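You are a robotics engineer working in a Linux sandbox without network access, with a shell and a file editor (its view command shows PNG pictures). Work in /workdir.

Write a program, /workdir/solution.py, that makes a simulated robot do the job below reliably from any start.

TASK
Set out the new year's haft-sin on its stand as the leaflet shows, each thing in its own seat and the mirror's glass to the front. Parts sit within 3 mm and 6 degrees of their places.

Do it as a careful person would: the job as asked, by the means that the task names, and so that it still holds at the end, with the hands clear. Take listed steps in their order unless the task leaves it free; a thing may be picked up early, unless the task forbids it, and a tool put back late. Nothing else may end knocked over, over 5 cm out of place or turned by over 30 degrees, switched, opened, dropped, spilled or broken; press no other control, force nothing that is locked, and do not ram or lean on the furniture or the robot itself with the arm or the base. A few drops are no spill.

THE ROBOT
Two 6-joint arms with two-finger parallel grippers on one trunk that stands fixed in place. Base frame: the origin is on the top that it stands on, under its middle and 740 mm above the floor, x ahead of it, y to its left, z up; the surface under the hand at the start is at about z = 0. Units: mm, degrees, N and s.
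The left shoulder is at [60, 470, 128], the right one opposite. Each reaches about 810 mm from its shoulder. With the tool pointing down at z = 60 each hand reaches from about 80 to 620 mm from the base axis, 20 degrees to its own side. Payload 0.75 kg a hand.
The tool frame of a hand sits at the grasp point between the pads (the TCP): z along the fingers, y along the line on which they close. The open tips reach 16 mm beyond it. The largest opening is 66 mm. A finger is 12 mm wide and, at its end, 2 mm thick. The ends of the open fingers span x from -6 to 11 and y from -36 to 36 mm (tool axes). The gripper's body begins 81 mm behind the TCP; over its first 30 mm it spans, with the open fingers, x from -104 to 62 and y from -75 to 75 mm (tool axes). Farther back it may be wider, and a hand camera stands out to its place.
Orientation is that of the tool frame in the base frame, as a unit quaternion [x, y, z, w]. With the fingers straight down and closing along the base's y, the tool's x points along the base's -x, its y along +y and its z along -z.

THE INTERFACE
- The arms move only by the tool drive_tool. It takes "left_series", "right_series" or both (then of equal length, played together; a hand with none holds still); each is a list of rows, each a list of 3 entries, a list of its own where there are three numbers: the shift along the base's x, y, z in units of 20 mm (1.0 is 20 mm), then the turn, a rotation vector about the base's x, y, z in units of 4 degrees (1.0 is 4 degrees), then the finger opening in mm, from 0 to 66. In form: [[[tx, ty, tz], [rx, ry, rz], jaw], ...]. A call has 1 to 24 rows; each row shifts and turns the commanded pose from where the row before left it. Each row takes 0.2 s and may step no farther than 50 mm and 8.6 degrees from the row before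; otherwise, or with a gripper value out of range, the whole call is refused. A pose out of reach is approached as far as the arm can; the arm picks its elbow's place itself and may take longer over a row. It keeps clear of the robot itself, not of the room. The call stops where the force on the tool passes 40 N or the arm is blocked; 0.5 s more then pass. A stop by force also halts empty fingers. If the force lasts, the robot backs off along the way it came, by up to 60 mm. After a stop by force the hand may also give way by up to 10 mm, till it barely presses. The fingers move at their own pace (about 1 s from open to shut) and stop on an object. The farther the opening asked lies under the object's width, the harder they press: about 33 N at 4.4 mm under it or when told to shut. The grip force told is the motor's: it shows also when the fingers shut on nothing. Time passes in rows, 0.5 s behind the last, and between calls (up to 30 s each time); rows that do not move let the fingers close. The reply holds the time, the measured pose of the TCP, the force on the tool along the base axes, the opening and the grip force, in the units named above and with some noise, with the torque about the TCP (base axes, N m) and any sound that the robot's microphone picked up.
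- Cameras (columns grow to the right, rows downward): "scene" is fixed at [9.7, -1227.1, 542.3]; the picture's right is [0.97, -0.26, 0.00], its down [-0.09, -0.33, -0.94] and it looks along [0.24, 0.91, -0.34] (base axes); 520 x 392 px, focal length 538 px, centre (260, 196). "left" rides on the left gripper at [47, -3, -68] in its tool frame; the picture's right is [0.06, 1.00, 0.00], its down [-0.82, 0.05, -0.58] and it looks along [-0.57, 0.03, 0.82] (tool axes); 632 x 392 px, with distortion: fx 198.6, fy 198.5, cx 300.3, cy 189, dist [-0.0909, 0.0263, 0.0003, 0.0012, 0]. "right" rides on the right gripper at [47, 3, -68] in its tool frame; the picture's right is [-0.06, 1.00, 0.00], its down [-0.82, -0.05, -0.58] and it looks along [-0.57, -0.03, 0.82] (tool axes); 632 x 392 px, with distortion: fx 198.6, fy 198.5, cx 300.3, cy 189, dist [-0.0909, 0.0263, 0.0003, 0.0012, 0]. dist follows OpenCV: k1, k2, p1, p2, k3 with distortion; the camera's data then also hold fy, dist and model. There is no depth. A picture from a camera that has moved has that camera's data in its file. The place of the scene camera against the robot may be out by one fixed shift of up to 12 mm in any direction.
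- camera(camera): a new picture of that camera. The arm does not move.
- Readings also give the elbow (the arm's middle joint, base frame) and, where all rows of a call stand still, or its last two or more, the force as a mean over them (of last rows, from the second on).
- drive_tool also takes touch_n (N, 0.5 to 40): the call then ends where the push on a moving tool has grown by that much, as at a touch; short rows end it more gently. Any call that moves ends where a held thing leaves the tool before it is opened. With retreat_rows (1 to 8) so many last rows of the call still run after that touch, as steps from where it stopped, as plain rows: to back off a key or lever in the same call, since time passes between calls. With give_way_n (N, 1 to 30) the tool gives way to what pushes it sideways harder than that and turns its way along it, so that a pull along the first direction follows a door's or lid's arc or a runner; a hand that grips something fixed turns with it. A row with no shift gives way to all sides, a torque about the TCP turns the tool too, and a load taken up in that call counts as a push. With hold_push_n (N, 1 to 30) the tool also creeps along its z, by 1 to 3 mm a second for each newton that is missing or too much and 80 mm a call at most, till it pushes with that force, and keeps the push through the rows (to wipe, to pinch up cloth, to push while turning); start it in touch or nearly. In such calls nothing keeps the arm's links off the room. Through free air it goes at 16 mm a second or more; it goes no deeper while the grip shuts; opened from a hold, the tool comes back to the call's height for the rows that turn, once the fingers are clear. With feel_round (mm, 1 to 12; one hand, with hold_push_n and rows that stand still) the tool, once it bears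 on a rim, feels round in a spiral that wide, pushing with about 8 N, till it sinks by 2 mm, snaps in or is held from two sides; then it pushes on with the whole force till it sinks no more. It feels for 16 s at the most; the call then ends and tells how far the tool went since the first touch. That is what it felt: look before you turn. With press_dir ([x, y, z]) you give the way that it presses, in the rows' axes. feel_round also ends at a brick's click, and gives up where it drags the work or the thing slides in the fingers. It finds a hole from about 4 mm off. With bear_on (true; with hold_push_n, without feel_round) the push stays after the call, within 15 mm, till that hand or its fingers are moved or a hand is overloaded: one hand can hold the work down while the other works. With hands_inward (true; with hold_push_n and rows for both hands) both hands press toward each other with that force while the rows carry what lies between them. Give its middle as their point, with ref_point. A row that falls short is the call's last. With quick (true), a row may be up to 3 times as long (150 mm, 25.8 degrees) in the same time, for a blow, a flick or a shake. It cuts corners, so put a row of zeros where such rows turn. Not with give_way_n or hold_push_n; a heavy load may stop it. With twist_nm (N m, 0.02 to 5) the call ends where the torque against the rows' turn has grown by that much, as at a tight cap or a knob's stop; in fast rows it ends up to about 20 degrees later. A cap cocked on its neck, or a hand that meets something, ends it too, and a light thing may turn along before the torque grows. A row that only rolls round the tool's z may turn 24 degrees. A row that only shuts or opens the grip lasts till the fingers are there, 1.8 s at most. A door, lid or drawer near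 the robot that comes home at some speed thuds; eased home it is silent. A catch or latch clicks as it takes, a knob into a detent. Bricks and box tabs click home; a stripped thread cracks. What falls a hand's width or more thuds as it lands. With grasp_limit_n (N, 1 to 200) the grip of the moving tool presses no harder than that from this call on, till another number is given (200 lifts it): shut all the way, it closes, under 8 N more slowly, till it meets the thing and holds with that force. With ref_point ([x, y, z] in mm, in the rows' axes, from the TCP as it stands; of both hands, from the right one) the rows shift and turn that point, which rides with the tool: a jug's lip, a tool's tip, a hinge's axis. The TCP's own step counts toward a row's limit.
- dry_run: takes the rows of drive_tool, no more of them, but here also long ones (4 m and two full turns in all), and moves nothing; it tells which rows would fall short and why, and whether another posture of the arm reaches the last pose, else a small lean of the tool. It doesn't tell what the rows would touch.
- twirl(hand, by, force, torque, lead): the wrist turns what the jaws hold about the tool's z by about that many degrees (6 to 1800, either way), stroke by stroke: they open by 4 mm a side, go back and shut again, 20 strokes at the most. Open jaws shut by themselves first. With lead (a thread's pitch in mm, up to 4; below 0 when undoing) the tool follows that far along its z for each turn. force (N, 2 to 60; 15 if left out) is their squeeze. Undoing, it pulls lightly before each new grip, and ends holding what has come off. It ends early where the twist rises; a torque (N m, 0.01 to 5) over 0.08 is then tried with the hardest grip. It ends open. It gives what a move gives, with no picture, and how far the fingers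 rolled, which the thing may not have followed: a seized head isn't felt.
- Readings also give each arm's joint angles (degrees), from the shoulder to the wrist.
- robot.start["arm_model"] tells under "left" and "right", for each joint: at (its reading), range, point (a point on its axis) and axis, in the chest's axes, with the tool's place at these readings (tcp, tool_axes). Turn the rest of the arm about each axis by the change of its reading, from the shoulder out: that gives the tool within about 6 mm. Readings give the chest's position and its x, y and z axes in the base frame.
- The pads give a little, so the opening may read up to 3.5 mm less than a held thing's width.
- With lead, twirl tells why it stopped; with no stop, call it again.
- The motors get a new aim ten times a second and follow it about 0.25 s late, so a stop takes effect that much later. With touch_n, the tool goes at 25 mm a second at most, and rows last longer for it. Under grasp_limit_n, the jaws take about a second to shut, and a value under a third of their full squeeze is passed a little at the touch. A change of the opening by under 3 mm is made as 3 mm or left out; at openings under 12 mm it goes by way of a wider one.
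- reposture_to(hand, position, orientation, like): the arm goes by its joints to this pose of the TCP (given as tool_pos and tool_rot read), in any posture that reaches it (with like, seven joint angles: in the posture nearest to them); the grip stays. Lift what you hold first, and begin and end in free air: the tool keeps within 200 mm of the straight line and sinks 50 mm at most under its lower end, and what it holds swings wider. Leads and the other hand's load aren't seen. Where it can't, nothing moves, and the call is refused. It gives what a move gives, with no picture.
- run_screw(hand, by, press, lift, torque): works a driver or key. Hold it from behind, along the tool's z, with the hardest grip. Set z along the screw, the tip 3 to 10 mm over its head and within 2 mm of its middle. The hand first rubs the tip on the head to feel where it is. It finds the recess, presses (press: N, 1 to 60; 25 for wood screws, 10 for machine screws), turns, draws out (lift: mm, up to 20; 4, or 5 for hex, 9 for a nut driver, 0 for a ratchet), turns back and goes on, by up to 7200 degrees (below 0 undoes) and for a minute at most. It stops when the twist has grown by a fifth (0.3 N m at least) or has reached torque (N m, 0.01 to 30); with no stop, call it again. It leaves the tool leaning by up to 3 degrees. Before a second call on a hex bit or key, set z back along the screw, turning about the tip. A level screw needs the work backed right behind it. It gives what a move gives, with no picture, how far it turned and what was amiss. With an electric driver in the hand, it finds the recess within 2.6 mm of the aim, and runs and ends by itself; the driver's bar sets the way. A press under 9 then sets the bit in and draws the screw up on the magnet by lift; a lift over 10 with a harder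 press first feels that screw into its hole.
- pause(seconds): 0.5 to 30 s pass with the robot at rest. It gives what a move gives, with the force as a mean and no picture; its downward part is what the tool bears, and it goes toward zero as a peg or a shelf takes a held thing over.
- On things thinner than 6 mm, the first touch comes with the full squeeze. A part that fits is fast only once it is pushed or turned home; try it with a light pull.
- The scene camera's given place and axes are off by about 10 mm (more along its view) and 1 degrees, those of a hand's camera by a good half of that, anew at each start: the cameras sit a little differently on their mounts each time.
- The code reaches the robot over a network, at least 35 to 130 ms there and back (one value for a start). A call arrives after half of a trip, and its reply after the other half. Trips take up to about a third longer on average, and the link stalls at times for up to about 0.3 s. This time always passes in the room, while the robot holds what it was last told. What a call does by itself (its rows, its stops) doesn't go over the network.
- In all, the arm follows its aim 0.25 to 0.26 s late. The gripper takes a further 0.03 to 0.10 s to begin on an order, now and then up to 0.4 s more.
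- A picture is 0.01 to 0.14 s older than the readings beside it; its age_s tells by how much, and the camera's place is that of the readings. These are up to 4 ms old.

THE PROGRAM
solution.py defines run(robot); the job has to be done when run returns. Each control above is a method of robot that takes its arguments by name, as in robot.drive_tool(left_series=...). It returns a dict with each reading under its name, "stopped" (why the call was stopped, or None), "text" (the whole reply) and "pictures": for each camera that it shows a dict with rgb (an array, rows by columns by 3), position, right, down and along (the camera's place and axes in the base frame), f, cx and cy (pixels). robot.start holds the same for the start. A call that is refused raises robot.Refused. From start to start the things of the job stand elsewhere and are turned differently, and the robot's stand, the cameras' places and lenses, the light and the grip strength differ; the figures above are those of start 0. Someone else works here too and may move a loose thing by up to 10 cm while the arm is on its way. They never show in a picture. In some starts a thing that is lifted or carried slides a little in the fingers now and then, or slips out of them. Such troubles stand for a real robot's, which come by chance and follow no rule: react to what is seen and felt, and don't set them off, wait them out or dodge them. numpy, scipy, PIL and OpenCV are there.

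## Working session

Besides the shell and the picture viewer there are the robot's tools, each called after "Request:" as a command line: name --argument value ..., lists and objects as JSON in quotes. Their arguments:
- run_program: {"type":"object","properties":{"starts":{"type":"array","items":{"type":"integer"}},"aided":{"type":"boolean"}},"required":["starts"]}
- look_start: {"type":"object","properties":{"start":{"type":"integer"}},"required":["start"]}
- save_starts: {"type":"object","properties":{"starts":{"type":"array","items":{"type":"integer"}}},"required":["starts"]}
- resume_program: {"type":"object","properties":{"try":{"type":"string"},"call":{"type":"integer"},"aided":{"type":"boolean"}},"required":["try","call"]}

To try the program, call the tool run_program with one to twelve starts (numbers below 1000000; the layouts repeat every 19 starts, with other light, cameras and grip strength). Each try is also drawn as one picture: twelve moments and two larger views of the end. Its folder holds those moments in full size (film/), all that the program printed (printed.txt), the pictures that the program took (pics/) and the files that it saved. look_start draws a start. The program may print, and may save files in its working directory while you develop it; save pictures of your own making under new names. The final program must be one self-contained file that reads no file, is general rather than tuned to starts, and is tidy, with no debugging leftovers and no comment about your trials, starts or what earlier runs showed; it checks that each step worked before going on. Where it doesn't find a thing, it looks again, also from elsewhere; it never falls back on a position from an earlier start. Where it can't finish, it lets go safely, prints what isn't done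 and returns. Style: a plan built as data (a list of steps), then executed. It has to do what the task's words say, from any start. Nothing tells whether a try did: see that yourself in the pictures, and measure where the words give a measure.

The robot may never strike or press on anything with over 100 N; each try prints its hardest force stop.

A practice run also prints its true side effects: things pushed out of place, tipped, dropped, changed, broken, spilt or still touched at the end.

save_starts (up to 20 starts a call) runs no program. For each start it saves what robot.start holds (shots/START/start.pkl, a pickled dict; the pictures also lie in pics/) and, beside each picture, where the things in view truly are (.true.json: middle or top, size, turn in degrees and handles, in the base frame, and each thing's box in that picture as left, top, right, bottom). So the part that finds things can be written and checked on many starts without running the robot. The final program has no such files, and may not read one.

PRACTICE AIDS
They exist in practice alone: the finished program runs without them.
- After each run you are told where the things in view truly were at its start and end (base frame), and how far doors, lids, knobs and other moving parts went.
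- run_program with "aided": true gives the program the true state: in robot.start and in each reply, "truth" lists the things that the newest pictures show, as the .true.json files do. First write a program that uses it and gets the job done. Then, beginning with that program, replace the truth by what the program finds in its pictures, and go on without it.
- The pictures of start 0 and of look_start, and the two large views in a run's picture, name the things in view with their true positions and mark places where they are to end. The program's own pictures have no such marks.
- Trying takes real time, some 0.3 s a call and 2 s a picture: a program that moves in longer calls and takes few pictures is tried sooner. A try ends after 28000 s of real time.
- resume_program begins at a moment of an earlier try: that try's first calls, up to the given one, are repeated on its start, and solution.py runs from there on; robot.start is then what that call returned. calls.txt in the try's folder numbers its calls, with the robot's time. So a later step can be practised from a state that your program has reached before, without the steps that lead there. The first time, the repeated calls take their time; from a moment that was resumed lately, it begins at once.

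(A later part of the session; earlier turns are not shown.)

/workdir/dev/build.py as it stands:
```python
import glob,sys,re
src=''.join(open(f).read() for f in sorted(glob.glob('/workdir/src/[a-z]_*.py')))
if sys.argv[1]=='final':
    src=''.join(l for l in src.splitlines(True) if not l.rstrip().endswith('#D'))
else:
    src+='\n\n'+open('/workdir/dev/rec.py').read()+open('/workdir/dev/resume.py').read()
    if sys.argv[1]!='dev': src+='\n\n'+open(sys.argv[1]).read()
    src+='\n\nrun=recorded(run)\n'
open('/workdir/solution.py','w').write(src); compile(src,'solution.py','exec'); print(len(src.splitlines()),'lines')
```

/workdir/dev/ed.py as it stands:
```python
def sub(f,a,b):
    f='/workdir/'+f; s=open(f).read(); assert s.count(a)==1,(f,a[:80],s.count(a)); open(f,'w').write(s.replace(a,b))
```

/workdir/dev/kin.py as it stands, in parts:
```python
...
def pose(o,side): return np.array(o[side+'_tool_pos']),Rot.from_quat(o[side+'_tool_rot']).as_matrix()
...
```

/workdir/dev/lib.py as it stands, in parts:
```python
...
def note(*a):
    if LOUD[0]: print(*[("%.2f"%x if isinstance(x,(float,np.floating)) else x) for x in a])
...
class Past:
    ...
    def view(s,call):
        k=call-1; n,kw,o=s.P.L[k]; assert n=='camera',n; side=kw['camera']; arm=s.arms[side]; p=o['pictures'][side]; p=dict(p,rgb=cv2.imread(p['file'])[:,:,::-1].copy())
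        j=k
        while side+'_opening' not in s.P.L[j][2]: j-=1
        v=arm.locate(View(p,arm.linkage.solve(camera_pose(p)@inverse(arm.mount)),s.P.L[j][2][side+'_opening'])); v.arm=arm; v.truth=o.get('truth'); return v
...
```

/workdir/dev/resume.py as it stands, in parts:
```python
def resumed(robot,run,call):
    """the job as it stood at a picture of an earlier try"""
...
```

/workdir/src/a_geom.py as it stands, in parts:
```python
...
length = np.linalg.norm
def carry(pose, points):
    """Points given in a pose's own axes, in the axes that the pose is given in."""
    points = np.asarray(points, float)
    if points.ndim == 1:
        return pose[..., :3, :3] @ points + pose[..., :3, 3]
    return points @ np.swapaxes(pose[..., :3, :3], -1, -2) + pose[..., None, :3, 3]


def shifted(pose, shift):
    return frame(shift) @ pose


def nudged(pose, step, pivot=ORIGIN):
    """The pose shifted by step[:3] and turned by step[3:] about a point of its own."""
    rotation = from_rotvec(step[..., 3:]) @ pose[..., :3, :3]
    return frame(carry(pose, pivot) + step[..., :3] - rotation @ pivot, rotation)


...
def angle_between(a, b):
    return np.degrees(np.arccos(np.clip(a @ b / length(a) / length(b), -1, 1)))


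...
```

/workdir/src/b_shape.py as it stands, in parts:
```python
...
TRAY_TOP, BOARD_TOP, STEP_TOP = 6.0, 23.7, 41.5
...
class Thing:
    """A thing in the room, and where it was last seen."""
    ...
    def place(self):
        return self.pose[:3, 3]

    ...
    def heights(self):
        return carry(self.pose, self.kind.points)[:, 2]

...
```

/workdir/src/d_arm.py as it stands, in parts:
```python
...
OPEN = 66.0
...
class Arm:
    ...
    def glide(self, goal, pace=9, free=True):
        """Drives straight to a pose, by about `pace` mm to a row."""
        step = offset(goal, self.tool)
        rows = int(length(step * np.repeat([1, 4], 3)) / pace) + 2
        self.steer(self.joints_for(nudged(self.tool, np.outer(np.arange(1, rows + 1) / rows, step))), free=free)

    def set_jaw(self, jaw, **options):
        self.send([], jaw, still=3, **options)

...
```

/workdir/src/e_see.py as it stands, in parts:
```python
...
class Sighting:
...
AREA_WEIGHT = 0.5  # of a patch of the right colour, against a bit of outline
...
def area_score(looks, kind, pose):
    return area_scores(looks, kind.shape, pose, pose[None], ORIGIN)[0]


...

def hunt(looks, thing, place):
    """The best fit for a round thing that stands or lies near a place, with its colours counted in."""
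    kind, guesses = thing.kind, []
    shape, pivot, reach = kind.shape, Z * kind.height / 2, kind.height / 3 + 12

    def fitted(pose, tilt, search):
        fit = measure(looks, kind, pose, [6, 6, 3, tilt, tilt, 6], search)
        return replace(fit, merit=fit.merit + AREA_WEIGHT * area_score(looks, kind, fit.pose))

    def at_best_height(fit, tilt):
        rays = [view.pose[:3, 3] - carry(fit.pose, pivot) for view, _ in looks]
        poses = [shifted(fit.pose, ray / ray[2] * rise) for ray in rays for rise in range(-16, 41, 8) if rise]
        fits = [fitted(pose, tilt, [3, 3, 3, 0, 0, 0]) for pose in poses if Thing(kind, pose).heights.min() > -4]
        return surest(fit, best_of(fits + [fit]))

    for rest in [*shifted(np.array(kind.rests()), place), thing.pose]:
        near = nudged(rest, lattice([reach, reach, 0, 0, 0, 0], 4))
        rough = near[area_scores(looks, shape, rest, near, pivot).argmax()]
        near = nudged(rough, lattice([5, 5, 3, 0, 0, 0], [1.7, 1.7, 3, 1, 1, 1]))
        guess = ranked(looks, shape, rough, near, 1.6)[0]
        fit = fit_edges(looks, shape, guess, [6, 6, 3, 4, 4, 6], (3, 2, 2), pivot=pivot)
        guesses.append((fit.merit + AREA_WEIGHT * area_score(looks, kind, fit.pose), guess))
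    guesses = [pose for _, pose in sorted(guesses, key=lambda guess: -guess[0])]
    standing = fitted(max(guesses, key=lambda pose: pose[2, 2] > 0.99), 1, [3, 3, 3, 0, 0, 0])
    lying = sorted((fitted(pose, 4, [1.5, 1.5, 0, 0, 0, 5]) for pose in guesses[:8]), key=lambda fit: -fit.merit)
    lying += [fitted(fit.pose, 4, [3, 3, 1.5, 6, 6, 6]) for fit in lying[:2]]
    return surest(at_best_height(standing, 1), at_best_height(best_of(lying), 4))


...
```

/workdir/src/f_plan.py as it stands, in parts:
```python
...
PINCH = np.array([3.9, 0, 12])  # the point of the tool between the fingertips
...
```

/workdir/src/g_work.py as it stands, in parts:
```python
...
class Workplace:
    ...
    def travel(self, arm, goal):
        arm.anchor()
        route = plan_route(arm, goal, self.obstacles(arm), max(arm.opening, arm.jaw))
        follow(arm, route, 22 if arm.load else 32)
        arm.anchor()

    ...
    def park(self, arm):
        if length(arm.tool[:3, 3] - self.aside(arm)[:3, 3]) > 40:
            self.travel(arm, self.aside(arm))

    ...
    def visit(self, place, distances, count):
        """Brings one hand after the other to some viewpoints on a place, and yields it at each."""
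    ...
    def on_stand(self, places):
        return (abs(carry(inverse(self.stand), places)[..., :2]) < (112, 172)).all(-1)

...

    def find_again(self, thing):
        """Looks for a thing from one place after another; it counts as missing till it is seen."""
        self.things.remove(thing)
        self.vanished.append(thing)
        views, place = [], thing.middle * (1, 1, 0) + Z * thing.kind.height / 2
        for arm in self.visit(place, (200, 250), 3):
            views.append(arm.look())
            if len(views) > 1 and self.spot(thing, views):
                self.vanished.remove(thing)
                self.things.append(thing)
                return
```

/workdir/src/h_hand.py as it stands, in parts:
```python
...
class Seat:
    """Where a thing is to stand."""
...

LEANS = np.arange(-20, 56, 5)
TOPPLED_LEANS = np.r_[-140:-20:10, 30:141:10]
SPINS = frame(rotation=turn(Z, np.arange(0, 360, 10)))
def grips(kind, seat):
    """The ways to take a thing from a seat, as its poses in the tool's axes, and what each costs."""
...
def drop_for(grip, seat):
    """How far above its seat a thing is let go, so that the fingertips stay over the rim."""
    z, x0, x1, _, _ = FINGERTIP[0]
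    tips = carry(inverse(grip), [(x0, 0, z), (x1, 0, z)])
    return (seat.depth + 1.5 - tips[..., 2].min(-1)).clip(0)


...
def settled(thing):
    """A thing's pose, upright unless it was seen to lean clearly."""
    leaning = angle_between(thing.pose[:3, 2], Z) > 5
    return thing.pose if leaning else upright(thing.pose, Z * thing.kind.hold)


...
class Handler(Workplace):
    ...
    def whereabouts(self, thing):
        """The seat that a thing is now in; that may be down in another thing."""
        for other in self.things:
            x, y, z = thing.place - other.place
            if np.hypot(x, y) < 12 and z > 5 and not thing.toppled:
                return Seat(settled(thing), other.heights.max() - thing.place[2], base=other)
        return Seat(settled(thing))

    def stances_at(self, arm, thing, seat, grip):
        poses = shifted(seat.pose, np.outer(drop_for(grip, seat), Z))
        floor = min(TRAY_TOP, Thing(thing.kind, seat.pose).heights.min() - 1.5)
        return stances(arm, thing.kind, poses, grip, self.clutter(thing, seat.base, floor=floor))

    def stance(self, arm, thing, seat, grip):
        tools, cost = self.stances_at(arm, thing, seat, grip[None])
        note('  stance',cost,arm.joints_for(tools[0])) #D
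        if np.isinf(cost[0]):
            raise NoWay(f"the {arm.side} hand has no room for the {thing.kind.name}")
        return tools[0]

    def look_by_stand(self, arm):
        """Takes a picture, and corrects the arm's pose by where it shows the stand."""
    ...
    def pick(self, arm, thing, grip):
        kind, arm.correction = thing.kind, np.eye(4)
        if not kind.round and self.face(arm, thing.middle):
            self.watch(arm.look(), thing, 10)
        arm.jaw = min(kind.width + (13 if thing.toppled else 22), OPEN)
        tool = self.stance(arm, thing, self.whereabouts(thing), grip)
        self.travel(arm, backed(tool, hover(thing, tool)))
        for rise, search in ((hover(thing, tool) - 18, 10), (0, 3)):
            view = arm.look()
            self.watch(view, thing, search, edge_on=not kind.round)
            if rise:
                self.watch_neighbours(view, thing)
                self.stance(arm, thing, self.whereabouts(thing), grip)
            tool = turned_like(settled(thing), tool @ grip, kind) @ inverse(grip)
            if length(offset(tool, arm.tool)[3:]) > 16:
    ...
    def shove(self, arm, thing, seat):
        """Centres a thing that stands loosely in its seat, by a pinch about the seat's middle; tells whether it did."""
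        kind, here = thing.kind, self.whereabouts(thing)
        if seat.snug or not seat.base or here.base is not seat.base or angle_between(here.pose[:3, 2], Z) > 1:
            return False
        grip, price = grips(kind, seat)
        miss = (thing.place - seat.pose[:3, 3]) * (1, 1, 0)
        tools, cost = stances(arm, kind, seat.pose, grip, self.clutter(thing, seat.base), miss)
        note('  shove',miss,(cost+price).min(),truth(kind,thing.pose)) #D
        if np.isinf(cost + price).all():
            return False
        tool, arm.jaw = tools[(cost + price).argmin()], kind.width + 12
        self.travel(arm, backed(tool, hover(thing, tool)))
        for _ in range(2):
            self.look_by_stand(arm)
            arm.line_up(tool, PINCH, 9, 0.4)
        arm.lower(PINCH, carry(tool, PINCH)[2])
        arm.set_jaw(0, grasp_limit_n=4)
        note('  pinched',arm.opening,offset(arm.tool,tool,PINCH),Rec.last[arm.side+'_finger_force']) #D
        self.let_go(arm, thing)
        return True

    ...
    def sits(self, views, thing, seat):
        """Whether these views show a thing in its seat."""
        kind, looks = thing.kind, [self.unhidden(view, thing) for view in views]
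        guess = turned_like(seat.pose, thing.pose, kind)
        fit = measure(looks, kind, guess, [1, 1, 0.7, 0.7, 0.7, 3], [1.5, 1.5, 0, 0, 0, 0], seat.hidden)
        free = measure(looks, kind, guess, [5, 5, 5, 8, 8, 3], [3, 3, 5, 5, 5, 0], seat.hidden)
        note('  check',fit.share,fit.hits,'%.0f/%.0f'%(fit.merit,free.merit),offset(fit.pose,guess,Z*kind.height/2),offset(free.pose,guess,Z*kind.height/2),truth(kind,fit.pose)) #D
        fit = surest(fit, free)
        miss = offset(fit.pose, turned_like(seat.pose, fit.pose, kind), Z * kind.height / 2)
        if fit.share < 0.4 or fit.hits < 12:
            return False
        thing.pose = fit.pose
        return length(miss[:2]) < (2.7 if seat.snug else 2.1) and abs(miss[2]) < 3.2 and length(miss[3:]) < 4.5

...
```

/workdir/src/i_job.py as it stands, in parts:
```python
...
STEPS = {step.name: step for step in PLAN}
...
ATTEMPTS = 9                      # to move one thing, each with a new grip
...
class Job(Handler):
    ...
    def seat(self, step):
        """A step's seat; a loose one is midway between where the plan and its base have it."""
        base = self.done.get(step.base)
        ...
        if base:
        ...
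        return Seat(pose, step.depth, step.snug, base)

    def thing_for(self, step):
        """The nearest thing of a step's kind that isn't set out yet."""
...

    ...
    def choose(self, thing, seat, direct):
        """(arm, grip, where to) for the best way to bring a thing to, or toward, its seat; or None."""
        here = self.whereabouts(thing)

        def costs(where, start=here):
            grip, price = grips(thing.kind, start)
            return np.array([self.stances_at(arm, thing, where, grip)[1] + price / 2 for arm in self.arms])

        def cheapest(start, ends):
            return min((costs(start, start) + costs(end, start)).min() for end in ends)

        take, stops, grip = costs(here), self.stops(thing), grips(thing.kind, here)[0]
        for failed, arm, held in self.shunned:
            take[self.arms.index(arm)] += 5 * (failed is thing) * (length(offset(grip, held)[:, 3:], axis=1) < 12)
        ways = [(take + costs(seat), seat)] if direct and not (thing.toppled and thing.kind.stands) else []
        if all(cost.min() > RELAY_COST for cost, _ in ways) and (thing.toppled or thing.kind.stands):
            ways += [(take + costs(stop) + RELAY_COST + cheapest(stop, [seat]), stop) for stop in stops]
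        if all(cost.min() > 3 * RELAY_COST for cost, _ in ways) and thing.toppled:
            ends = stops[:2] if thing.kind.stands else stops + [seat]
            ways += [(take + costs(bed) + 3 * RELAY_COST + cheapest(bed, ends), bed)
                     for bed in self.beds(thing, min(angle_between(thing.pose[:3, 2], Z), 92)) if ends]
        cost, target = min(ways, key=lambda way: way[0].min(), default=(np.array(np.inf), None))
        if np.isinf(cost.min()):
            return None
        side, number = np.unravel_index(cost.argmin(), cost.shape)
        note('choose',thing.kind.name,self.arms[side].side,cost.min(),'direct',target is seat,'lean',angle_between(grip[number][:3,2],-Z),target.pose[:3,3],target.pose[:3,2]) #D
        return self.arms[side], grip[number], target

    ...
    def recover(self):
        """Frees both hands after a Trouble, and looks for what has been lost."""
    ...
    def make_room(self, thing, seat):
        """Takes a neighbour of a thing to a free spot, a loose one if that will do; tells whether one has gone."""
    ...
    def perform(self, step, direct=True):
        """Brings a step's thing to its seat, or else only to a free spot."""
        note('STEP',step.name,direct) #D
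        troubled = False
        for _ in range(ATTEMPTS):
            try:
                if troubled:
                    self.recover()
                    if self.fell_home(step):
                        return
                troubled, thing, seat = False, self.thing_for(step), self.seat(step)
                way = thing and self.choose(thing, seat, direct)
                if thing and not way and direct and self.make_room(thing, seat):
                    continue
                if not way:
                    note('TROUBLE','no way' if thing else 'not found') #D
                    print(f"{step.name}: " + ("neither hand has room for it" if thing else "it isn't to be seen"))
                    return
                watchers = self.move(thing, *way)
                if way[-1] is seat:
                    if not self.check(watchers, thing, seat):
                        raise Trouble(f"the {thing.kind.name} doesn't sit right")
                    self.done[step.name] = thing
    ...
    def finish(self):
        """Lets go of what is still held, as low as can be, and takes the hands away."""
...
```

```bash
cd /workdir/dev; ls ../runs/048_start113/pics | sed -n '1,2p;$p'; cat replay.py | head -30; grep -n "^37[0-4] " ../runs/048_start113/calls.txt; head -3 ../runs/048_start113/calls.txt;  sed -n 1,279p ../src/c_view.py
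```

```text
525_right.json
525_right.png
962_left.png
"""replay.py RUN [script]: runs the current sources on a recorded try's replies"""
import sys,os,glob,pickle,cv2,numpy as np
class End(BaseException): pass
class Player:
    Refused=type('Refused',(Exception,),{})
    def __init__(s,run,limit=None):
        s.dir=glob.glob(f'/workdir/runs/{run}*')[0]; f=open(s.dir+'/log.pkl','rb'); s.start=pickle.load(f); s.L=[]; s.i=0; s.limit=limit
        while True:
            try: s.L.append(pickle.load(f))
            except (EOFError,pickle.UnpicklingError): break
        s.pics=sorted(glob.glob(s.dir+'/pics/*.png'),key=lambda p:int(os.path.basename(p).split('_')[0])); s.pics=[p for p in s.pics if int(os.path.basename(p).split('_')[0])>0]; k=0
        for n,kw,o in s.L:
            for p in o.get('pictures',{}).values(): p['file']=s.pics[k] if k<len(s.pics) else None; k+=1
    def __getattr__(s,name):
        def call(**kw):
            if s.i>=len(s.L) or (s.limit and s.i>=s.limit): raise End('log ends')
            if name=='camera':
                while s.i<len(s.L)-1 and s.L[s.i][0]!='camera': s.i+=1
            n,k,o=s.L[s.i]
            if name=='drive_tool' and (n!=name or {a for a in k if 'series' in a}!={a for a in kw if 'series' in a}): return s.last
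            s.i+=1
            while name=='drive_tool' and len(next(v for a,v in k.items() if 'series' in a))==24 and s.L[s.i][0]==name and len(next(v for a,v in kw.items() if 'series' in a))<24 and len(next(v for a,v in s.L[s.i][1].items() if 'series' in a))<3: n,k,o=s.L[s.i]; s.i+=1
            if n!=name or k.get('camera')!=kw.get('camera'): raise End(f'diverged at {s.i}: {n} vs {name}')
            if name!='camera': s.last=o
            o=dict(o); o['pictures']={a:dict(p,rgb=cv2.imread(p['file'])[:,:,::-1].copy()) for a,p in o['pictures'].items()}
            return o
        return call
370:370 670.4 s drive_tool
371:371 670.5 s camera
372:372 672.4 s drive_tool
373:373 674.0 s drive_tool
374:374 676.5 s drive_tool
1 1.6 s pause
2 1.7 s camera
3 3.2 s pause
# ------------------------------------------------------------------ pictures

# Hue, saturation and value, with the table as white.
COLOURS = {
    "red": ((-10, 9), (0.42, 1), (0.45, 2)),
    "gold": ((35, 52), (0.33, 1), (0.45, 2)),
    "green": ((110, 150), (0.16, 1), (0.5, 2)),
    "grass": ((72, 150), (0.28, 1), (0, 0.62)),
    "teal": ((175, 198), (0.2, 1), (0.45, 2)),
    "blue": ((212, 234), (0.2, 1), (0.4, 2)),
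    "purple": ((254, 282), (0.22, 1), (0, 2)),
    "lilac": ((240, 310), (0.035, 0.16), (0.55, 2)),
    "pink": ((305, 352), (0.09, 0.3), (0.8, 2)),
    "wine": ((330, 351), (0.2, 0.7), (0, 0.75)),
    "brown": ((5, 26), (0.22, 0.7), (0, 0.85)),
    "wood": ((10, 27), (0.16, 0.8), (0, 1.0)),
    "white": ((0, 360), (0, 0.13), (0.8, 2)),
}
TONES = np.float32([[0.35, 1.2, 0.4], [0.45, -1.2, 0.4], [0.2, 0, -0.8]])  # brightness and two tints


def within(values, low, high):
    """1 between two bounds, fading to 0 a third beyond either."""
    return np.minimum(3 * values / max(low, 1e-6) - 2, 4 - 3 * values / high).clip(0, 1)


class View:
    """A hand camera's picture, undistorted, and the pose it was taken from."""

    BORDER = np.array([24, 16])

    def __init__(self, picture, joints, jaw):
        self.joints, self.jaw = joints, jaw
        self.pose = self.tool = None
        self.focal = np.array([picture["f"], picture.get("fy", picture["f"])])
        centre = np.array([picture["cx"], picture["cy"]])
        self.centre = centre + self.BORDER
        raw = np.asarray(picture["rgb"], np.float32) / 255
        self.size = np.array(raw.shape[1::-1]) + 2 * self.BORDER
        lens = [np.c_[np.r_[np.diag(self.focal), [[0, 0]]], np.r_[c, 1]] for c in (centre, self.centre)]
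        maps = cv2.initUndistortRectifyMap(lens[0], np.array(picture.get("dist", [0.] * 5), float),
                                           None, lens[1], tuple(self.size.tolist()), cv2.CV_32FC1)
        self.inside = cv2.remap(np.ones(raw.shape[:2], np.uint8), *maps, cv2.INTER_NEAREST)
        rgb = cv2.remap(raw, *maps, cv2.INTER_CUBIC, borderMode=cv2.BORDER_REPLICATE)
        white = self.white(raw)
        rgb = cv2.GaussianBlur(rgb / white, (0, 0), 0.6).clip(0.01, 1 / white.max())  # burnt out is no tint
        self.tones = rgb @ TONES
        self.hsv = cv2.cvtColor(rgb, cv2.COLOR_RGB2HSV).astype(np.float16)

    @staticmethod
    def white(raw):
        """The colour of the pale table and tray in this picture."""
        pixels = cv2.blur(raw, (5, 5))[::4, ::4].reshape(-1, 3)
        top, bottom = pixels.max(1), pixels.min(1)
        pale = (bottom > 0.68 * top) & (top > 0.55 * np.percentile(top, 95))
        if pale.sum() < 50:
            return np.float32([0.8, 0.8, 0.8])
        unclipped = pale & (top < 0.97)
        tinted = pixels[unclipped if unclipped.sum() > 50 else pale]
        tint = np.median(tinted / tinted.mean(1, keepdims=True), 0)
        return (tint * np.median(pixels[pale].mean(1))).astype(np.float32)

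    def like(self, colour, pixels):
        """How much each of these pixels looks like a named colour, from 0 to 1."""
        hue, saturation, value = np.moveaxis(lookup(self.hsv, pixels).astype(np.float32), -1, 0)
        (first, last), saturations, values = COLOURS[colour]
        off_hue = abs((hue - (first + last) / 2 + 180) % 360 - 180) - (last - first) / 2
        return (1 - off_hue / 8).clip(0, 1) * within(saturation, *saturations) * within(value, *values)

    def agreement(self, pixels, pieces):
        """From 0.4 to 1: whether each pixel has the colour of its piece."""
        colours, found = np.array([piece.colour for piece in pieces]), np.full(pixels.shape[:-1], 0.5)
        for colour in COLOURS.keys() & set(colours):
            found[..., colours == colour] = self.like(colour, pixels[..., colours == colour, :])
        return 0.4 + 0.6 * found

    def pixels(self, local):
        """Pixels of points given in the camera's own axes."""
        return local[..., :2] / np.maximum(local[..., 2:], 1e-3) * self.focal + self.centre

    def project(self, points):
        return self.pixels(carry(inverse(self.pose), points))

    def on_level(self, pixels, height):
        """Where the rays through these pixels meet a level plane."""
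        flat = (np.asarray(pixels, float) - self.centre) / self.focal
        rays = np.concatenate([flat, np.ones(flat.shape[:-1] + (1,))], -1) @ self.pose[:3, :3].T
        eye = self.pose[:3, 3]
        return eye + rays * (height - eye[2]) / np.minimum(rays[..., 2:], -1e-3)

    def hulls(self, shape, pose):
        """(piece, its hull in pixels, the hull's corners on the thing), back to front."""
        local = inverse(self.pose) @ pose
        eye = inverse(local)[:3, 3]
        for solid in sorted(shape, key=lambda s: -abs(s.points[:, 2].mean() - eye[2])):
            for piece in [solid] + [d for d in solid.decals if d.faces(eye)]:
                seen = carry(local, piece.points)
                ahead = seen[:, 2] > 3
                if ahead.sum() >= 3:
                    pixels = self.pixels(seen[ahead])
                    order = cv2.convexHull(pixels.astype(np.float32), returnPoints=False)[:, 0]
                    yield piece, pixels[order], piece.points[ahead][order]

    def paint(self, hulls):
        """A picture of which hull lies on top at each pixel, counted from 1."""
        labels = np.zeros(self.size[::-1], np.uint8)
        for number, (_, pixels, _) in enumerate(hulls, 1):
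            cv2.fillConvexPoly(labels, np.rint(pixels * 16).astype(np.int32), number % 256 or 1, shift=4)
        return labels

    def unhidden(self, bodies=()):
        """The pixels that neither the fingers nor these (shape, pose) bodies cover."""
        bodies = list(bodies) + [(finger_shape(self.jaw, part), self.tool) for part in FINGER_PARTS]
        covered = self.paint(h for shape, pose in bodies for h in self.hulls(shape, pose))
        free = (self.inside > 0) & (covered == 0)
        return cv2.erode(free.astype(np.uint8), np.ones((7, 7), np.uint8), borderValue=0)

    def outline(self, shape, pose, free, spacing=3.0):
        """Visible edge points on the thing, their outward normals and their pieces."""
        hulls = list(self.hulls(shape, pose))
        labels, local = self.paint(hulls), inverse(self.pose) @ pose
        found = [(np.zeros((0, 3)), np.zeros((0, 2)), np.zeros(0, object))]
        for number, (piece, pixels, corners) in enumerate(hulls, 1):
            sides = np.roll(pixels, -1, 0) - pixels
            spans = length(sides, axis=1) + 1e-9
            along = np.arange(0, spans.sum(), spacing)
            side = np.searchsorted(np.cumsum(spans), along, side="right")
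            part = (along - (np.cumsum(spans) - spans)[side]) / spans[side]
            after = (side + 1) % len(pixels)
            depth = carry(local, corners)[:, 2]
            weight = part / depth[after] / (part / depth[after] + (1 - part) / depth[side])
            points = corners[side] + (corners[after] - corners[side]) * weight[:, None]
            normals = sides[side, ::-1] * [1, -1] / spans[side, None]
            at = pixels[side] + sides[side] * part[:, None]
            inner = lookup(labels, at - 1.2 * normals).astype(int)
            outer = lookup(labels, at + 1.7 * normals)
            own = (inner >= number) & (inner <= number + len(piece.decals))
            keep = own & (outer < number) & (lookup(free, at) > 0) & piece.shows(points, inverse(local)[:3, 3])
            if not piece.crisp:
                keep &= outer == 0
            found.append((points[keep], normals[keep], np.full(keep.sum(), piece, object)))
        return [np.concatenate(column) for column in zip(*found)]

    @lru_cache(maxsize=6)
    def slopes(self, blur):
        """The brightness's two slopes, and the products of the slopes of all three tones."""
        soft = cv2.GaussianBlur(self.tones, (0, 0), blur)
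        across, down = (cv2.Sobel(soft, cv2.CV_32F, *way, scale=blur / 3) for way in ((1, 0), (0, 1)))
        products = [(a * b) @ np.ones(3, np.float32) for a, b in ((across, across), (across, down), (down, down))]
        return [across[..., 0].copy(), down[..., 0].copy(), *products]

    def contrast(self, pixels, normals, dark, blur):
        """How clearly an edge runs through each pixel, square to its normal, from 0 to 1."""
        at, (u, v) = pixels.astype(np.float32), normals.T.astype(np.float32)
        x, y, xx, xy, yy = (cv2.remap(image, at, None, cv2.INTER_LINEAR) for image in self.slopes(blur))
        square = (u * u * xx + 2 * u * v * xy + v * v * yy).clip(0)
        strength = np.where(dark, u * x + v * y, np.sqrt(square)) - np.sqrt((xx + yy - square).clip(0))
        return strength.clip(0) / (abs(strength) + 0.1)

    def edges(self, pixels, normals, dark, reach):
        """Distance along each normal to the likeliest edge, and that edge's strength."""
        steps = np.arange(-reach - 1.5, reach + 1.51, 0.5)
        at = (pixels[:, None] + normals[:, None] * steps[:, None]).astype(np.float32)
        tones = cv2.remap(self.tones, at, None, cv2.INTER_LINEAR, borderMode=cv2.BORDER_REPLICATE)
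        slope, steps = tones[:, 4:] - tones[:, :-4], steps[2:-2]
        slope = np.where(dark[:, None], slope[..., 0], length(slope, axis=2))
        middle = slope[:, 1:-1]
        peak = (middle >= slope[:, :-2]) & (middle > slope[:, 2:]) & (middle > 0.02)
        merit = peak * np.sqrt(middle.clip(0, 0.4)) * np.exp(-(steps[1:-1] / reach) ** 2)
        rows, best = np.arange(len(pixels)), merit.argmax(1) + 1
        before, top, after = (slope[rows, best + k] for k in (-1, 0, 1))
        finer = (0.25 * (before - after) / np.minimum(before - 2 * top + after, -1e-9)).clip(-0.5, 0.5)
        return steps[best] + finer, top * (merit.max(1) > 0)


def lookup(image, pixels):
    """The image's values at the nearest pixels; zero beyond its border."""
    column, row = np.moveaxis(np.rint(pixels).astype(int), -1, 0)
    inside = (column >= 0) & (column < image.shape[1]) & (row >= 0) & (row < image.shape[0])
    values = image[row * inside, column * inside]
    values[~inside] = 0
    return values


@dataclass
class Fit:
    """A pose fitted to edges, what they tell of it, and how many agree in place and in colour."""
    pose: np.ndarray
    information: np.ndarray
    hits: int = 0
    share: float = 0.0
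    merit: float = 0.0


def best_of(fits):
    return max(fits, key=lambda fit: fit.merit)


def surest(fit, freer):
    """A fit, unless one that was left more freedom is clearly better."""
    return freer if freer.merit > fit.merit + 0.1 * fit.hits + 3 else fit


def edge_scores(looks, shape, guess, poses, blur):
    """How well the outlines for poses near a guess lie on the pictures' edges."""
    scores = -1e-6 * length(offset(poses, guess), axis=1)
    for view, free in looks:
        points, normals, pieces = view.outline(shape, guess, free, spacing=2 + 2 * blur)
        if len(points):
            pixels = view.pixels(carry(inverse(view.pose) @ poses, points))
            dark = np.array([piece.dark for piece in pieces])
            scores += (view.contrast(pixels, normals, dark, blur) * lookup(free, pixels)
                       * view.agreement(pixels - 1.5 * normals, pieces)).sum(1)
    return scores


def area_scores(looks, shape, guess, poses, pivot):
    """How many patches have the right colour, less those that don't, for a shape shifted from a guess."""
    scores = np.zeros(len(poses))
    for view, free in looks:
        hulls = list(view.hulls(shape, guess))
        labels = view.paint(hulls)[::3, ::3]
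        shifts = view.project(carry(poses, pivot)) - view.project(carry(guess, pivot))
        for number, (piece, _, _) in enumerate(hulls, 1):
            if piece.colour not in ("any", "white"):
                pixels = 3 * np.argwhere(labels == number)[:, ::-1] + shifts[:, None]
                scores += ((view.like(piece.colour, pixels) - 0.4) * lookup(free, pixels)).sum(1)
    return scores


def ranked(looks, shape, guess, poses, blur):
    return poses[np.argsort(-edge_scores(looks, shape, guess, poses, blur))]


def lattice(spans, spacings):
    """Every step, in three shifts and three turns, on a grid within the spans."""
    counts = np.ceil(np.array(spans) / spacings - 0.25).astype(int)
    return np.array(list(itertools.product(*[range(-n, n + 1) for n in counts]))) * spacings


def fit_edges(looks, shape, guess, spread, reaches, anchor=None, pivot=ORIGIN):
    """Moves a shape till its outline lies on the edges in (view, free mask) looks.

    `spread` tells how far, in three shifts and three turns about the pivot, the
    pose may stray from `anchor` (the guess, if none is given).
    """
    pose, prior = guess, np.diag(1 / np.square(np.array(spread, float)))
    anchor = guess if anchor is None else anchor
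    for reach in reaches:
        marks = []
        for view, free in looks:
            points, normals, pieces = view.outline(shape, pose, free)
            if len(points):
                pixels = view.project(carry(pose, points))
                dark = np.array([piece.dark for piece in pieces])
                distance, strength = view.edges(pixels, normals, dark, reach)
                edge = (pixels * normals).sum(1) + distance
                coloured = view.agreement(pixels + normals * (distance[:, None] - 1.5), pieces)
                marks.append((view, points, normals, edge, np.minimum(strength / 0.12, 1), coloured))
        if not marks:
            return Fit(guess, np.zeros((6, 6)))
        for _ in range(3):
            information, pull = np.zeros((6, 6)), prior @ offset(anchor, pose, pivot)
            hits = total = merit = 0
            for view, points, normals, edge, weight, coloured in marks:
                world = carry(pose, points)
                local = carry(inverse(view.pose), world)
                across = normals * view.focal / local[:, 2:]
                slope = np.c_[across, -(across * local[:, :2]).sum(1) / local[:, 2]] @ view.pose[:3, :3].T
                jacobian = np.c_[slope, np.radians(np.cross(world - carry(pose, pivot), slope))]
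                error = edge - (view.pixels(local) * normals).sum(1)
                trust = weight / (1 + (error / (0.3 * reach)) ** 2) ** 2
                information += jacobian.T @ (jacobian * trust[:, None])
                pull += jacobian.T @ (trust * error)
                hits, total = hits + int(((abs(error) < 0.9) & (weight > 0)).sum()), total + len(error)
                merit += coloured @ (np.sqrt(weight) * np.exp(-error ** 2))
            pose = nudged(pose, np.linalg.solve(information + prior, pull), pivot)
    return Fit(pose, information, hits, hits / total, merit)
```

```bash
cd /workdir/dev; python - <<'E'
from ed import sub
sub('src/h_hand.py','''        """The seat that a thing is now in; that may be down in another thing."""
        for other in self.things:
            x, y, z = thing.place - other.place
            if np.hypot(x, y) < 12 and z > 5 and not thing.toppled:
                return Seat(settled(thing), other.heights.max() - thing.place[2], base=other)
        return Seat(settled(thing))

    def stances_at(self, arm, thing, seat, grip):
        poses = shifted(seat.pose, np.outer(drop_for(grip, seat), Z))
        floor = min(TRAY_TOP, Thing(thing.kind, seat.pose).heights.min() - 1.5)
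''','''        """The seat that a thing is now in; that may be down in another thing."""
        for other in self.things:
            if length((thing.middle - other.middle)[:2]) < 12 and thing.heights.min() > other.place[2] + 5:
                depth = 0 if thing.toppled else other.heights.max() - DIP - thing.place[2]
                return Seat(settled(thing), depth, base=other)
        return Seat(settled(thing))

    def stances_at(self, arm, thing, seat, grip):
        poses, there = shifted(seat.pose, np.outer(drop_for(grip, seat), Z)), Thing(thing.kind, seat.pose)
        floor = min(TRAY_TOP, there.heights.min() - 1.5)
        if seat.base and there.toppled:
            floor = seat.base.heights.max() - DIP
''')
sub('src/h_hand.py','''LEANS = np.arange(-20, 56, 5)
''','''DIP = 3  # how much lower than over the rim the fingertips go for a thing that is down in a bowl
LEANS = np.arange(-20, 56, 5)
''')
sub('src/h_hand.py','''        arm.jaw = min(kind.width + (13 if thing.toppled else 22), OPEN)
        tool = self.stance(arm, thing, self.whereabouts(thing), grip)
''','''        here = self.whereabouts(thing)
        arm.jaw = min(kind.width + (5 if here.base and kind.goes_in else 13 if thing.toppled else 22), OPEN)
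        tool = self.stance(arm, thing, here, grip)
''')
sub('src/h_hand.py','''        if seat.snug or not seat.base or here.base is not seat.base or angle_between(here.pose[:3, 2], Z) > 1:
            return False
        grip, price = grips(kind, seat)
''','''        if seat.snug or not seat.base or here.base is not seat.base or angle_between(thing.pose[:3, 2], Z) > 5:
            return False
        grip, price = grips(kind, replace(seat, depth=seat.depth + 1.5))
''')
sub('src/h_hand.py','''        return length(miss[:2]) < (2.7 if seat.snug else 2.1) and''','''        return length(miss[:2]) < (2.7 if seat.snug else 2) and''')
sub('src/e_see.py','''def hunt(looks, thing, place):
    """The best fit for a round thing that stands or lies near a place, with its colours counted in."""''','''def hunt(looks, thing, place, ground):
    """The best fit for a round thing near a place and not under the ground, with its colours counted in."""''')
sub('src/e_see.py','''        return replace(fit, merit=fit.merit + AREA_WEIGHT * area_score(looks, kind, fit.pose))

    def at_best_height(fit, tilt):
        rays = [view.pose[:3, 3] - carry(fit.pose, pivot) for view, _ in looks]
        poses = [shifted(fit.pose, ray / ray[2] * rise) for ray in rays for rise in range(-16, 41, 8) if rise]
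        fits = [fitted(pose, tilt, [3, 3, 3, 0, 0, 0]) for pose in poses if Thing(kind, pose).heights.min() > -4]
''','''        return replace(fit, merit=fit.merit + AREA_WEIGHT * area_score(looks, kind, fit.pose))

    def possible(pose):
        points = carry(pose, kind.points)
        return (points[:, 2] > ground(points) - 4).mean() > 0.98

    def at_best_height(fit, tilt):
        rays = [view.pose[:3, 3] - carry(fit.pose, pivot) for view, _ in looks]
        poses = [shifted(fit.pose, ray / ray[2] * rise) for ray in rays for rise in range(-16, 41, 8) if rise]
        fits = [fitted(pose, tilt, [3, 3, 3, 0, 0, 0]) for pose in poses if possible(pose)]
''')
E
cat t_hunt.py; grep -n "hunt(" *.py ../src/*.py | cut -c1-140
```

```text
"""t_hunt.py [pattern]: replays every hunt of some runs against the truth"""
import sys,time; sys.path.insert(0,'/workdir/dev')
import lib
from lib import *
pat=sys.argv[1] if len(sys.argv)>1 else '.'
runs=sys.argv[2:] or ['027_start2','027_start3','027_start7','027_start11']
KEY={'red egg':'red wooden','blue egg':'blue wooden','candle':'red candle'}
res=[]; ims=[]; last=[None]
lib.note=lambda *a:last.__setitem__(0,(last[0] or [])+[a]) if a[0]=='  hunt' else None
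rng=np.random.default_rng(0); P=[]; _h=lib.hunt; lib.hunt=lambda *a:(P.append(_h(*a)),P[-1])[1]
for run in runs:
    A=Past(run); seen=set()
    for l in A.txt.splitlines():
        m=re.match(r'(\d+)/\d+ +hunt (\D+) \d.*T (-?[\d.]+),(-?[\d.]+),\S+ t(\d+)',l)
        if not m or (m[1],m[2]) in seen or not re.search(pat,m[2]+'@'+m[1]): continue
        seen.add((m[1],m[2])); c=int(m[1]); kind=next(k for k in KINDS if k.name==m[2]); T=np.array([float(m[3]),float(m[4])]); tilt=int(m[5])
        J=job_at(A,c); v=A.view(c)
        if v.tool[2,3]>240: continue
        J.things=[t for t in J.things if not(t.kind is kind and t not in J.done.values() and (kind.count==1 or length(t.middle[:2]-T)<40))]
        th=Thing(kind,frame((*(T+rng.uniform(-50,50,2)),0))); t0=time.time(); last[0]=None; P.clear(); ok=J.spot(th,[v],150); dt=time.time()-t0
        err=length(th.middle[:2]-T); ax=th.pose[:3,2]; ti=angle_between(ax,Z)
        verdict='none' if not ok else 'good' if err<14 and abs(ti-tilt)<14 else 'WRONG'
        res.append(verdict); a=last[0]
        print(run[4:],c,kind.name,verdict,'%.1fs'%dt,'err %.0f tilt %.0f/%d head %.0f'%(err,ti,tilt,np.degrees(np.arctan2(ax[1],ax[0]))),*['| %d %.2f %d %.2f d%.0f'%(*b[2:6],length(b[6][:2]-T)) for b in a or []],flush=True)
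        if verdict!='good' or pat!='.': ims.append(crop(v,[(kind.shape,th.pose if ok else max(P,key=lambda f:f.merit).pose)] if P else [],(*T,20),60,size=220))
import collections; print(collections.Counter(res)); sheet(ims[:42],'v/a.png',7)
../src/e_see.py:146:def hunt(looks, thing, place, ground):
../src/g_work.py:186:            fit = hunt(near, thing, place)
```

```bash
cd /workdir/dev; cp ../old/src_044/e_see.py ../src/e_see.py; python - <<'E'
from ed import sub
sub('src/g_work.py','''    def find_again(self, thing):''','''    def find_again(self, thing, distances=(200, 250)):''')
sub('src/g_work.py','''self.visit(place, (200, 250), 3):''','''self.visit(place, distances, 3):''')
sub('src/i_job.py','''        troubled = False
        for _ in range(ATTEMPTS):''','''        troubled = doubted = False
        for _ in range(ATTEMPTS):''')
sub('src/i_job.py','''                if thing and not way and direct and self.make_room(thing, seat):
                    continue
''','''                if thing and not way and not doubted:
                    doubted = True
                    self.find_again(thing, (130, 160, 200))
                    continue
                if thing and not way and direct and self.make_room(thing, seat):
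                    continue
''')
E
sed -n 110,190p ../src/f_plan.py
cat > x_fruit.py <<'E'
def run(robot):
    J=resumed(robot,'044_start113',474)
    rng=np.random.default_rng(2)
    for k in range(4):
      for name in ('garlic','apple'):
        step=STEPS[name]; note('CYCLE',name,k)
        try:
            th=J.thing_for(step); seat=J.seat(step)
            if J.on_stand(th.place): continue
            arm,grip,_=J.choose(th,seat,True); J.park(J.other(arm)); J.pick(arm,th,grip)
            tool=shifted(J.stance(arm,th,seat,arm.grip),Z*45); J.travel(arm,tool); J.look_by_stand(arm)
            a=rng.uniform(0,6.28); d=rng.uniform(4,9); t=rng.uniform(10,28)
            arm.glide(nudged(tool,np.r_[d*np.cos(a),d*np.sin(a),rng.uniform(-12,5),t*np.sin(a),-t*np.cos(a),0],PINCH))
            arm.load=None; arm.set_jaw(66); note('FORCED',d,t); J.lost.append(th); J.recover()
        except Trouble as t:
            note('TROUBLE',t); J.recover()
        J.perform(step); note('RESULT',name,name in J.done)
        if k<3:
            J.done.pop(name,None); J.perform(step,direct=False)
    J.finish()
E
cd ..; python dev/build.py dev/x_fruit.py
```

```text
def raised(arm, pose, level):
    """The pose lifted to a level, as far as the arm's reach and joints let it."""
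    pose = shifted(pose, Z * max(level - pose[2, 3], 0))
    wrist = carry(pose, -HAND * Z) - arm.linkage.shoulder
    out = length(wrist[:2])
    excess = max(out - np.sqrt(max(REACH ** 2 - wrist[2] ** 2, 0)), 0)
    joints = arm.joints_for(shifted(pose, -excess * wrist * [1, 1, 0] / out))
    return arm.tool_at(joints.clip(JOINT_LOW + 1, JOINT_HIGH - 1))


def routes(arm, start, goal):
    """Ways from start to goal as lists of poses: up and over first, then round about."""
    levels = np.arange(max(min(start[2, 3], goal[2, 3]), 0 if arm.load else CRUISE), 340, 22)
    ends = [(raised(arm, start, level), raised(arm, goal, level)) for level in levels]
    for out, back in ends:
        yield [start, out, back, goal]
    for detour in (50, 100, 160):
        for (out, back), part in itertools.product(ends[::2], (0.5, 0.8, 0.2)):
            for aside in ring(detour, 0, count=8):
                yield [start, out, shifted(swing(arm, out, back, [part])[0], aside), back, goal]


def plan_route(arm, goal, obstacles, jaw, room=16):
    """The first route that leaves room all the way (less only near its ends), else the roomiest."""
    ends = np.array([arm.tool, goal])
    at_ends = clearance(*body_balls(arm, arm.joints_for(ends), jaw), obstacles)
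    best, best_spare = None, -np.inf
    for route in routes(arm, *ends):
        poses = np.vstack([swing(arm, a, b, np.linspace(0, 1, int(extent(arm, a, b) / 10) + 2)[1:])
                           for a, b in zip(route, route[1:])])
        away = length(poses[:, None, :2, 3] - ends[:, :2, 3], axis=2)
        joints = arm.joints_for(poses)
        if not allowed(joints[length(poses[:, :3, 3] - ends[0, :3, 3], axis=1) > 30]).all():
            continue
        wanted = np.minimum((at_ends - 1 + 0.2 * away).min(1), room)
        spare = (clearance(*body_balls(arm, joints, jaw), obstacles) - wanted).min()
        if spare > best_spare:
            best, best_spare = route, spare
        if spare >= 0:
            break
    note('  route',arm.side,best_spare,at_ends,*[p[:3,3].round() for p in best or []]) #D
    if best_spare < -0.6 * room:
        raise NoWay(f"the {arm.side} arm has no clear way")
    return best


def follow(arm, route, pace):
    """Drives a route at about `pace` mm to a row, easing in and out of each leg."""
    path = []
    for a, b in zip(route, route[1:]):
        size = extent(arm, a, b)
        if size > 1:
            rows = int(size / pace + np.sqrt(size) / 4) + 2
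            parts = np.r_[np.linspace(0, 1, rows + 1)[1:], 1]
            path.extend(arm.joints_for(swing(arm, a, b, (parts + (1 - np.cos(np.pi * parts)) / 2) / 2)))
    if path:
        arm.steer(path[:-1])


def viewpoints(arm, target, distances, obstacles, ahead=9, room=22):
    """Clear tool poses whose camera has a point `ahead` degrees off the fingers' way, with their strain."""
    toward = target - arm.linkage.shoulder
    bearing = np.degrees(np.arctan2(toward[1], toward[0]))
    heading, lean, distance = np.array(list(itertools.product(range(-75, 76, 15), range(-10, 41, 10), distances))).T
    rotation = pointing(bearing + heading, lean)
    camera = target - pointing(bearing + heading, lean + ahead)[..., 2] * distance[:, None]
    poses = frame(camera - rotation @ arm.mount[:3, 3], rotation)
    cost = strain(arm, poses)
    good = (cost < 6) & (clearance(*body_balls(arm, arm.joints_for(poses), OPEN), obstacles) > room)
    return poses[good], cost[good]


def varied(arm, poses, cost, count):
    """Some of the poses: the easiest, and then those that differ most from the ones chosen."""
    chosen, joints = list(np.argsort(cost)[:1]), arm.joints_for(poses) * [3, 2, 1, 1.5, 1.5, 0.5]
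    while 0 < len(chosen) < min(count, len(poses)):
        unlike = length(joints[:, None] - joints[chosen], axis=2).min(1)
        chosen.append(np.argmax(unlike / (1 + 0.1 * cost)))
    return poses[chosen]
2219 lines
```

Request:
resume_program --try "044_start113" --call 474 --aided true

```text
start 113: the program crashed; ended at 2026 s after 522 calls; force stops 0; side effects: none; picture: runs/050_start113/film.png
truly, at the start (base frame, mm): white sumac bowl middle [56.0, -176.0, 21.0], turned 61.0 degrees; small yellow bowl middle [168.0, 223.0, 17.0], turned 77.0 degrees; blue coin bowl middle [368.0, 239.0, 25.0], turned 104.0 degrees; small purple bowl middle [429.0, -327.0, 23.0], turned 146.0 degrees; pink pudding bowl middle [330.0, -212.0, 23.0], turned 156.0 degrees; teal sprout bowl middle [430.0, 445.0, 31.0], turned -39.0 degrees; green oleaster bowl middle [158.0, -217.0, 21.0], turned -86.0 degrees; small red apple middle [251.0, 260.0, 26.0], turned -117.0 degrees; garlic bulb middle [435.0, -212.0, 26.0], turned -90.0 degrees; red wooden egg middle [470.0, 325.0, 33.0], turned -90.0 degrees; blue wooden egg middle [490.0, 100.0, 30.0], turned -90.0 degrees; arched mirror middle [505.0, -275.0, 81.0], turned -90.0 degrees; brass candlestick middle [526.0, 179.0, 40.0], turned -40.0 degrees; red candle middle [510.0, -65.0, 49.0], turned -90.0 degrees; brass candlestick middle [483.0, 19.0, 40.0], turned 151.0 degrees; red candle middle [510.0, -135.0, 49.0], turned -90.0 degrees
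truly, at the end (base frame, mm): white sumac bowl middle [262.0, 125.0, 36.0], turned -19.0 degrees; small yellow bowl middle [274.0, 42.0, 42.0], turned 17.0 degrees; blue coin bowl middle [263.0, -28.0, 34.0], turned 117.0 degrees; small purple bowl middle [262.0, -104.0, 32.0], turned 113.0 degrees; pink pudding bowl middle [332.0, 86.0, 32.0], turned 144.0 degrees; teal sprout bowl middle [333.0, 9.0, 46.0], turned -47.0 degrees; green oleaster bowl middle [331.0, -66.0, 36.0], turned -1.0 degrees; small red apple middle [259.0, 51.0, 43.0], turned -101.0 degrees; garlic bulb middle [133.0, -65.0, 20.0], turned -35.0 degrees; red wooden egg middle [336.0, 152.0, 53.0], turned -129.0 degrees; blue wooden egg middle [336.0, -132.0, 53.0], turned -157.0 degrees; arched mirror middle [412.0, 10.0, 102.0], turned -91.0 degrees; brass candlestick middle [413.0, 131.0, 67.0], turned -50.0 degrees; red candle middle [413.0, 132.0, 127.0], turned -106.0 degrees; brass candlestick middle [412.0, -113.0, 67.0], turned 155.0 degrees; red candle middle [412.0, -113.0, 127.0], turned -79.0 degrees
ree=False)
    ~~~~~~~~~^^^^^^^^^^^^^^^^^^^^^^^^^^^^^^^^^^^^^^^^^^^^^^^
  File "solution.py", line 812, in glide
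    self.steer(self.joints_for(nudged(self.tool, np.outer(np.arange(1, rows + 1) / rows, step))), free=free)
    ~~~~~~~~~~^^^^^^^^^^^^^^^^^^^^^^^^^^^^^^^^^^^^^^^^^^^^^^^^^^^^^^^^^^^^^^^^^^^^^^^^^^^^^^^^^^^^^^^^^^^^^^
  File "solution.py", line 804, in steer
    self.send(self.linkage.forward(path + self.sag - gravity + friction * way), still=still)
    ~~~~~~~~~^^^^^^^^^^^^^^^^^^^^^^^^^^^^^^^^^^^^^^^^^^^^^^^^^^^^^^^^^^^^^^^^^^^^^^^^^^^^^^^
  File "solution.py", line 793, in send
    self.call(self.robot.drive_tool, **{self.side + "_series": rows[first:first + 24]}, **options)
    ~~~~~~~~~^^^^^^^^^^^^^^^^^^^^^^^^^^^^^^^^^^^^^^^^^^^^^^^^^^^^^^^^^^^^^^^^^^^^^^^^^^^^^^^^^^^^^
  File "solution.py", line 763, in call
    raise Trouble(f"{self.side} arm: {complaint}")
<run_path>.Trouble: left arm: a pose is out of reach

During handling of the above exception, another exception occurred:

Traceback (most recent call last):
  File "solution.py", line 2156, in wrapped
    try: run(Rec(robot))
         ~~~^^^^^^^^^^^^
  File "solution.py", line 2212, in run
    note('TROUBLE',t); J.recover()
                       ~~~~~~~~~^^
  File "solution.py", line 2007, in recover
    arm.glide(shifted(arm.tool, Z * 35), pace=6, free=False)
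    ~~~~~~~~~^^^^^^^^^^^^^^^^^^^^^^^^^^^^^^^^^^^^^^^^^^^^^^^
  File "solution.py", line 812, in glide
    self.steer(self.joints_for(nudged(self.tool, np.outer(np.arange(1, rows + 1) / rows, step))), free=free)
    ~~~~~~~~~~^^^^^^^^^^^^^^^^^^^^^^^^^^^^^^^^^^^^^^^^^^^^^^^^^^^^^^^^^^^^^^^^^^^^^^^^^^^^^^^^^^^^^^^^^^^^^^
  File "solution.py", line 804, in steer
    self.send(self.linkage.forward(path + self.sag - gravity + friction * way), still=still)
    ~~~~~~~~~^^^^^^^^^^^^^^^^^^^^^^^^^^^^^^^^^^^^^^^^^^^^^^^^^^^^^^^^^^^^^^^^^^^^^^^^^^^^^^^
  File "solution.py", line 793, in send
    self.call(self.robot.drive_tool, **{self.side + "_series": rows[first:first + 24]}, **options)
    ~~~~~~~~~^^^^^^^^^^^^^^^^^^^^^^^^^^^^^^^^^^^^^^^^^^^^^^^^^^^^^^^^^^^^^^^^^^^^^^^^^^^^^^^^^^^^^
  File "solution.py", line 763, in call
    raise Trouble(f"{self.side} arm: {complaint}")
<run_path>.Trouble: left arm: a pose is out of reach
```

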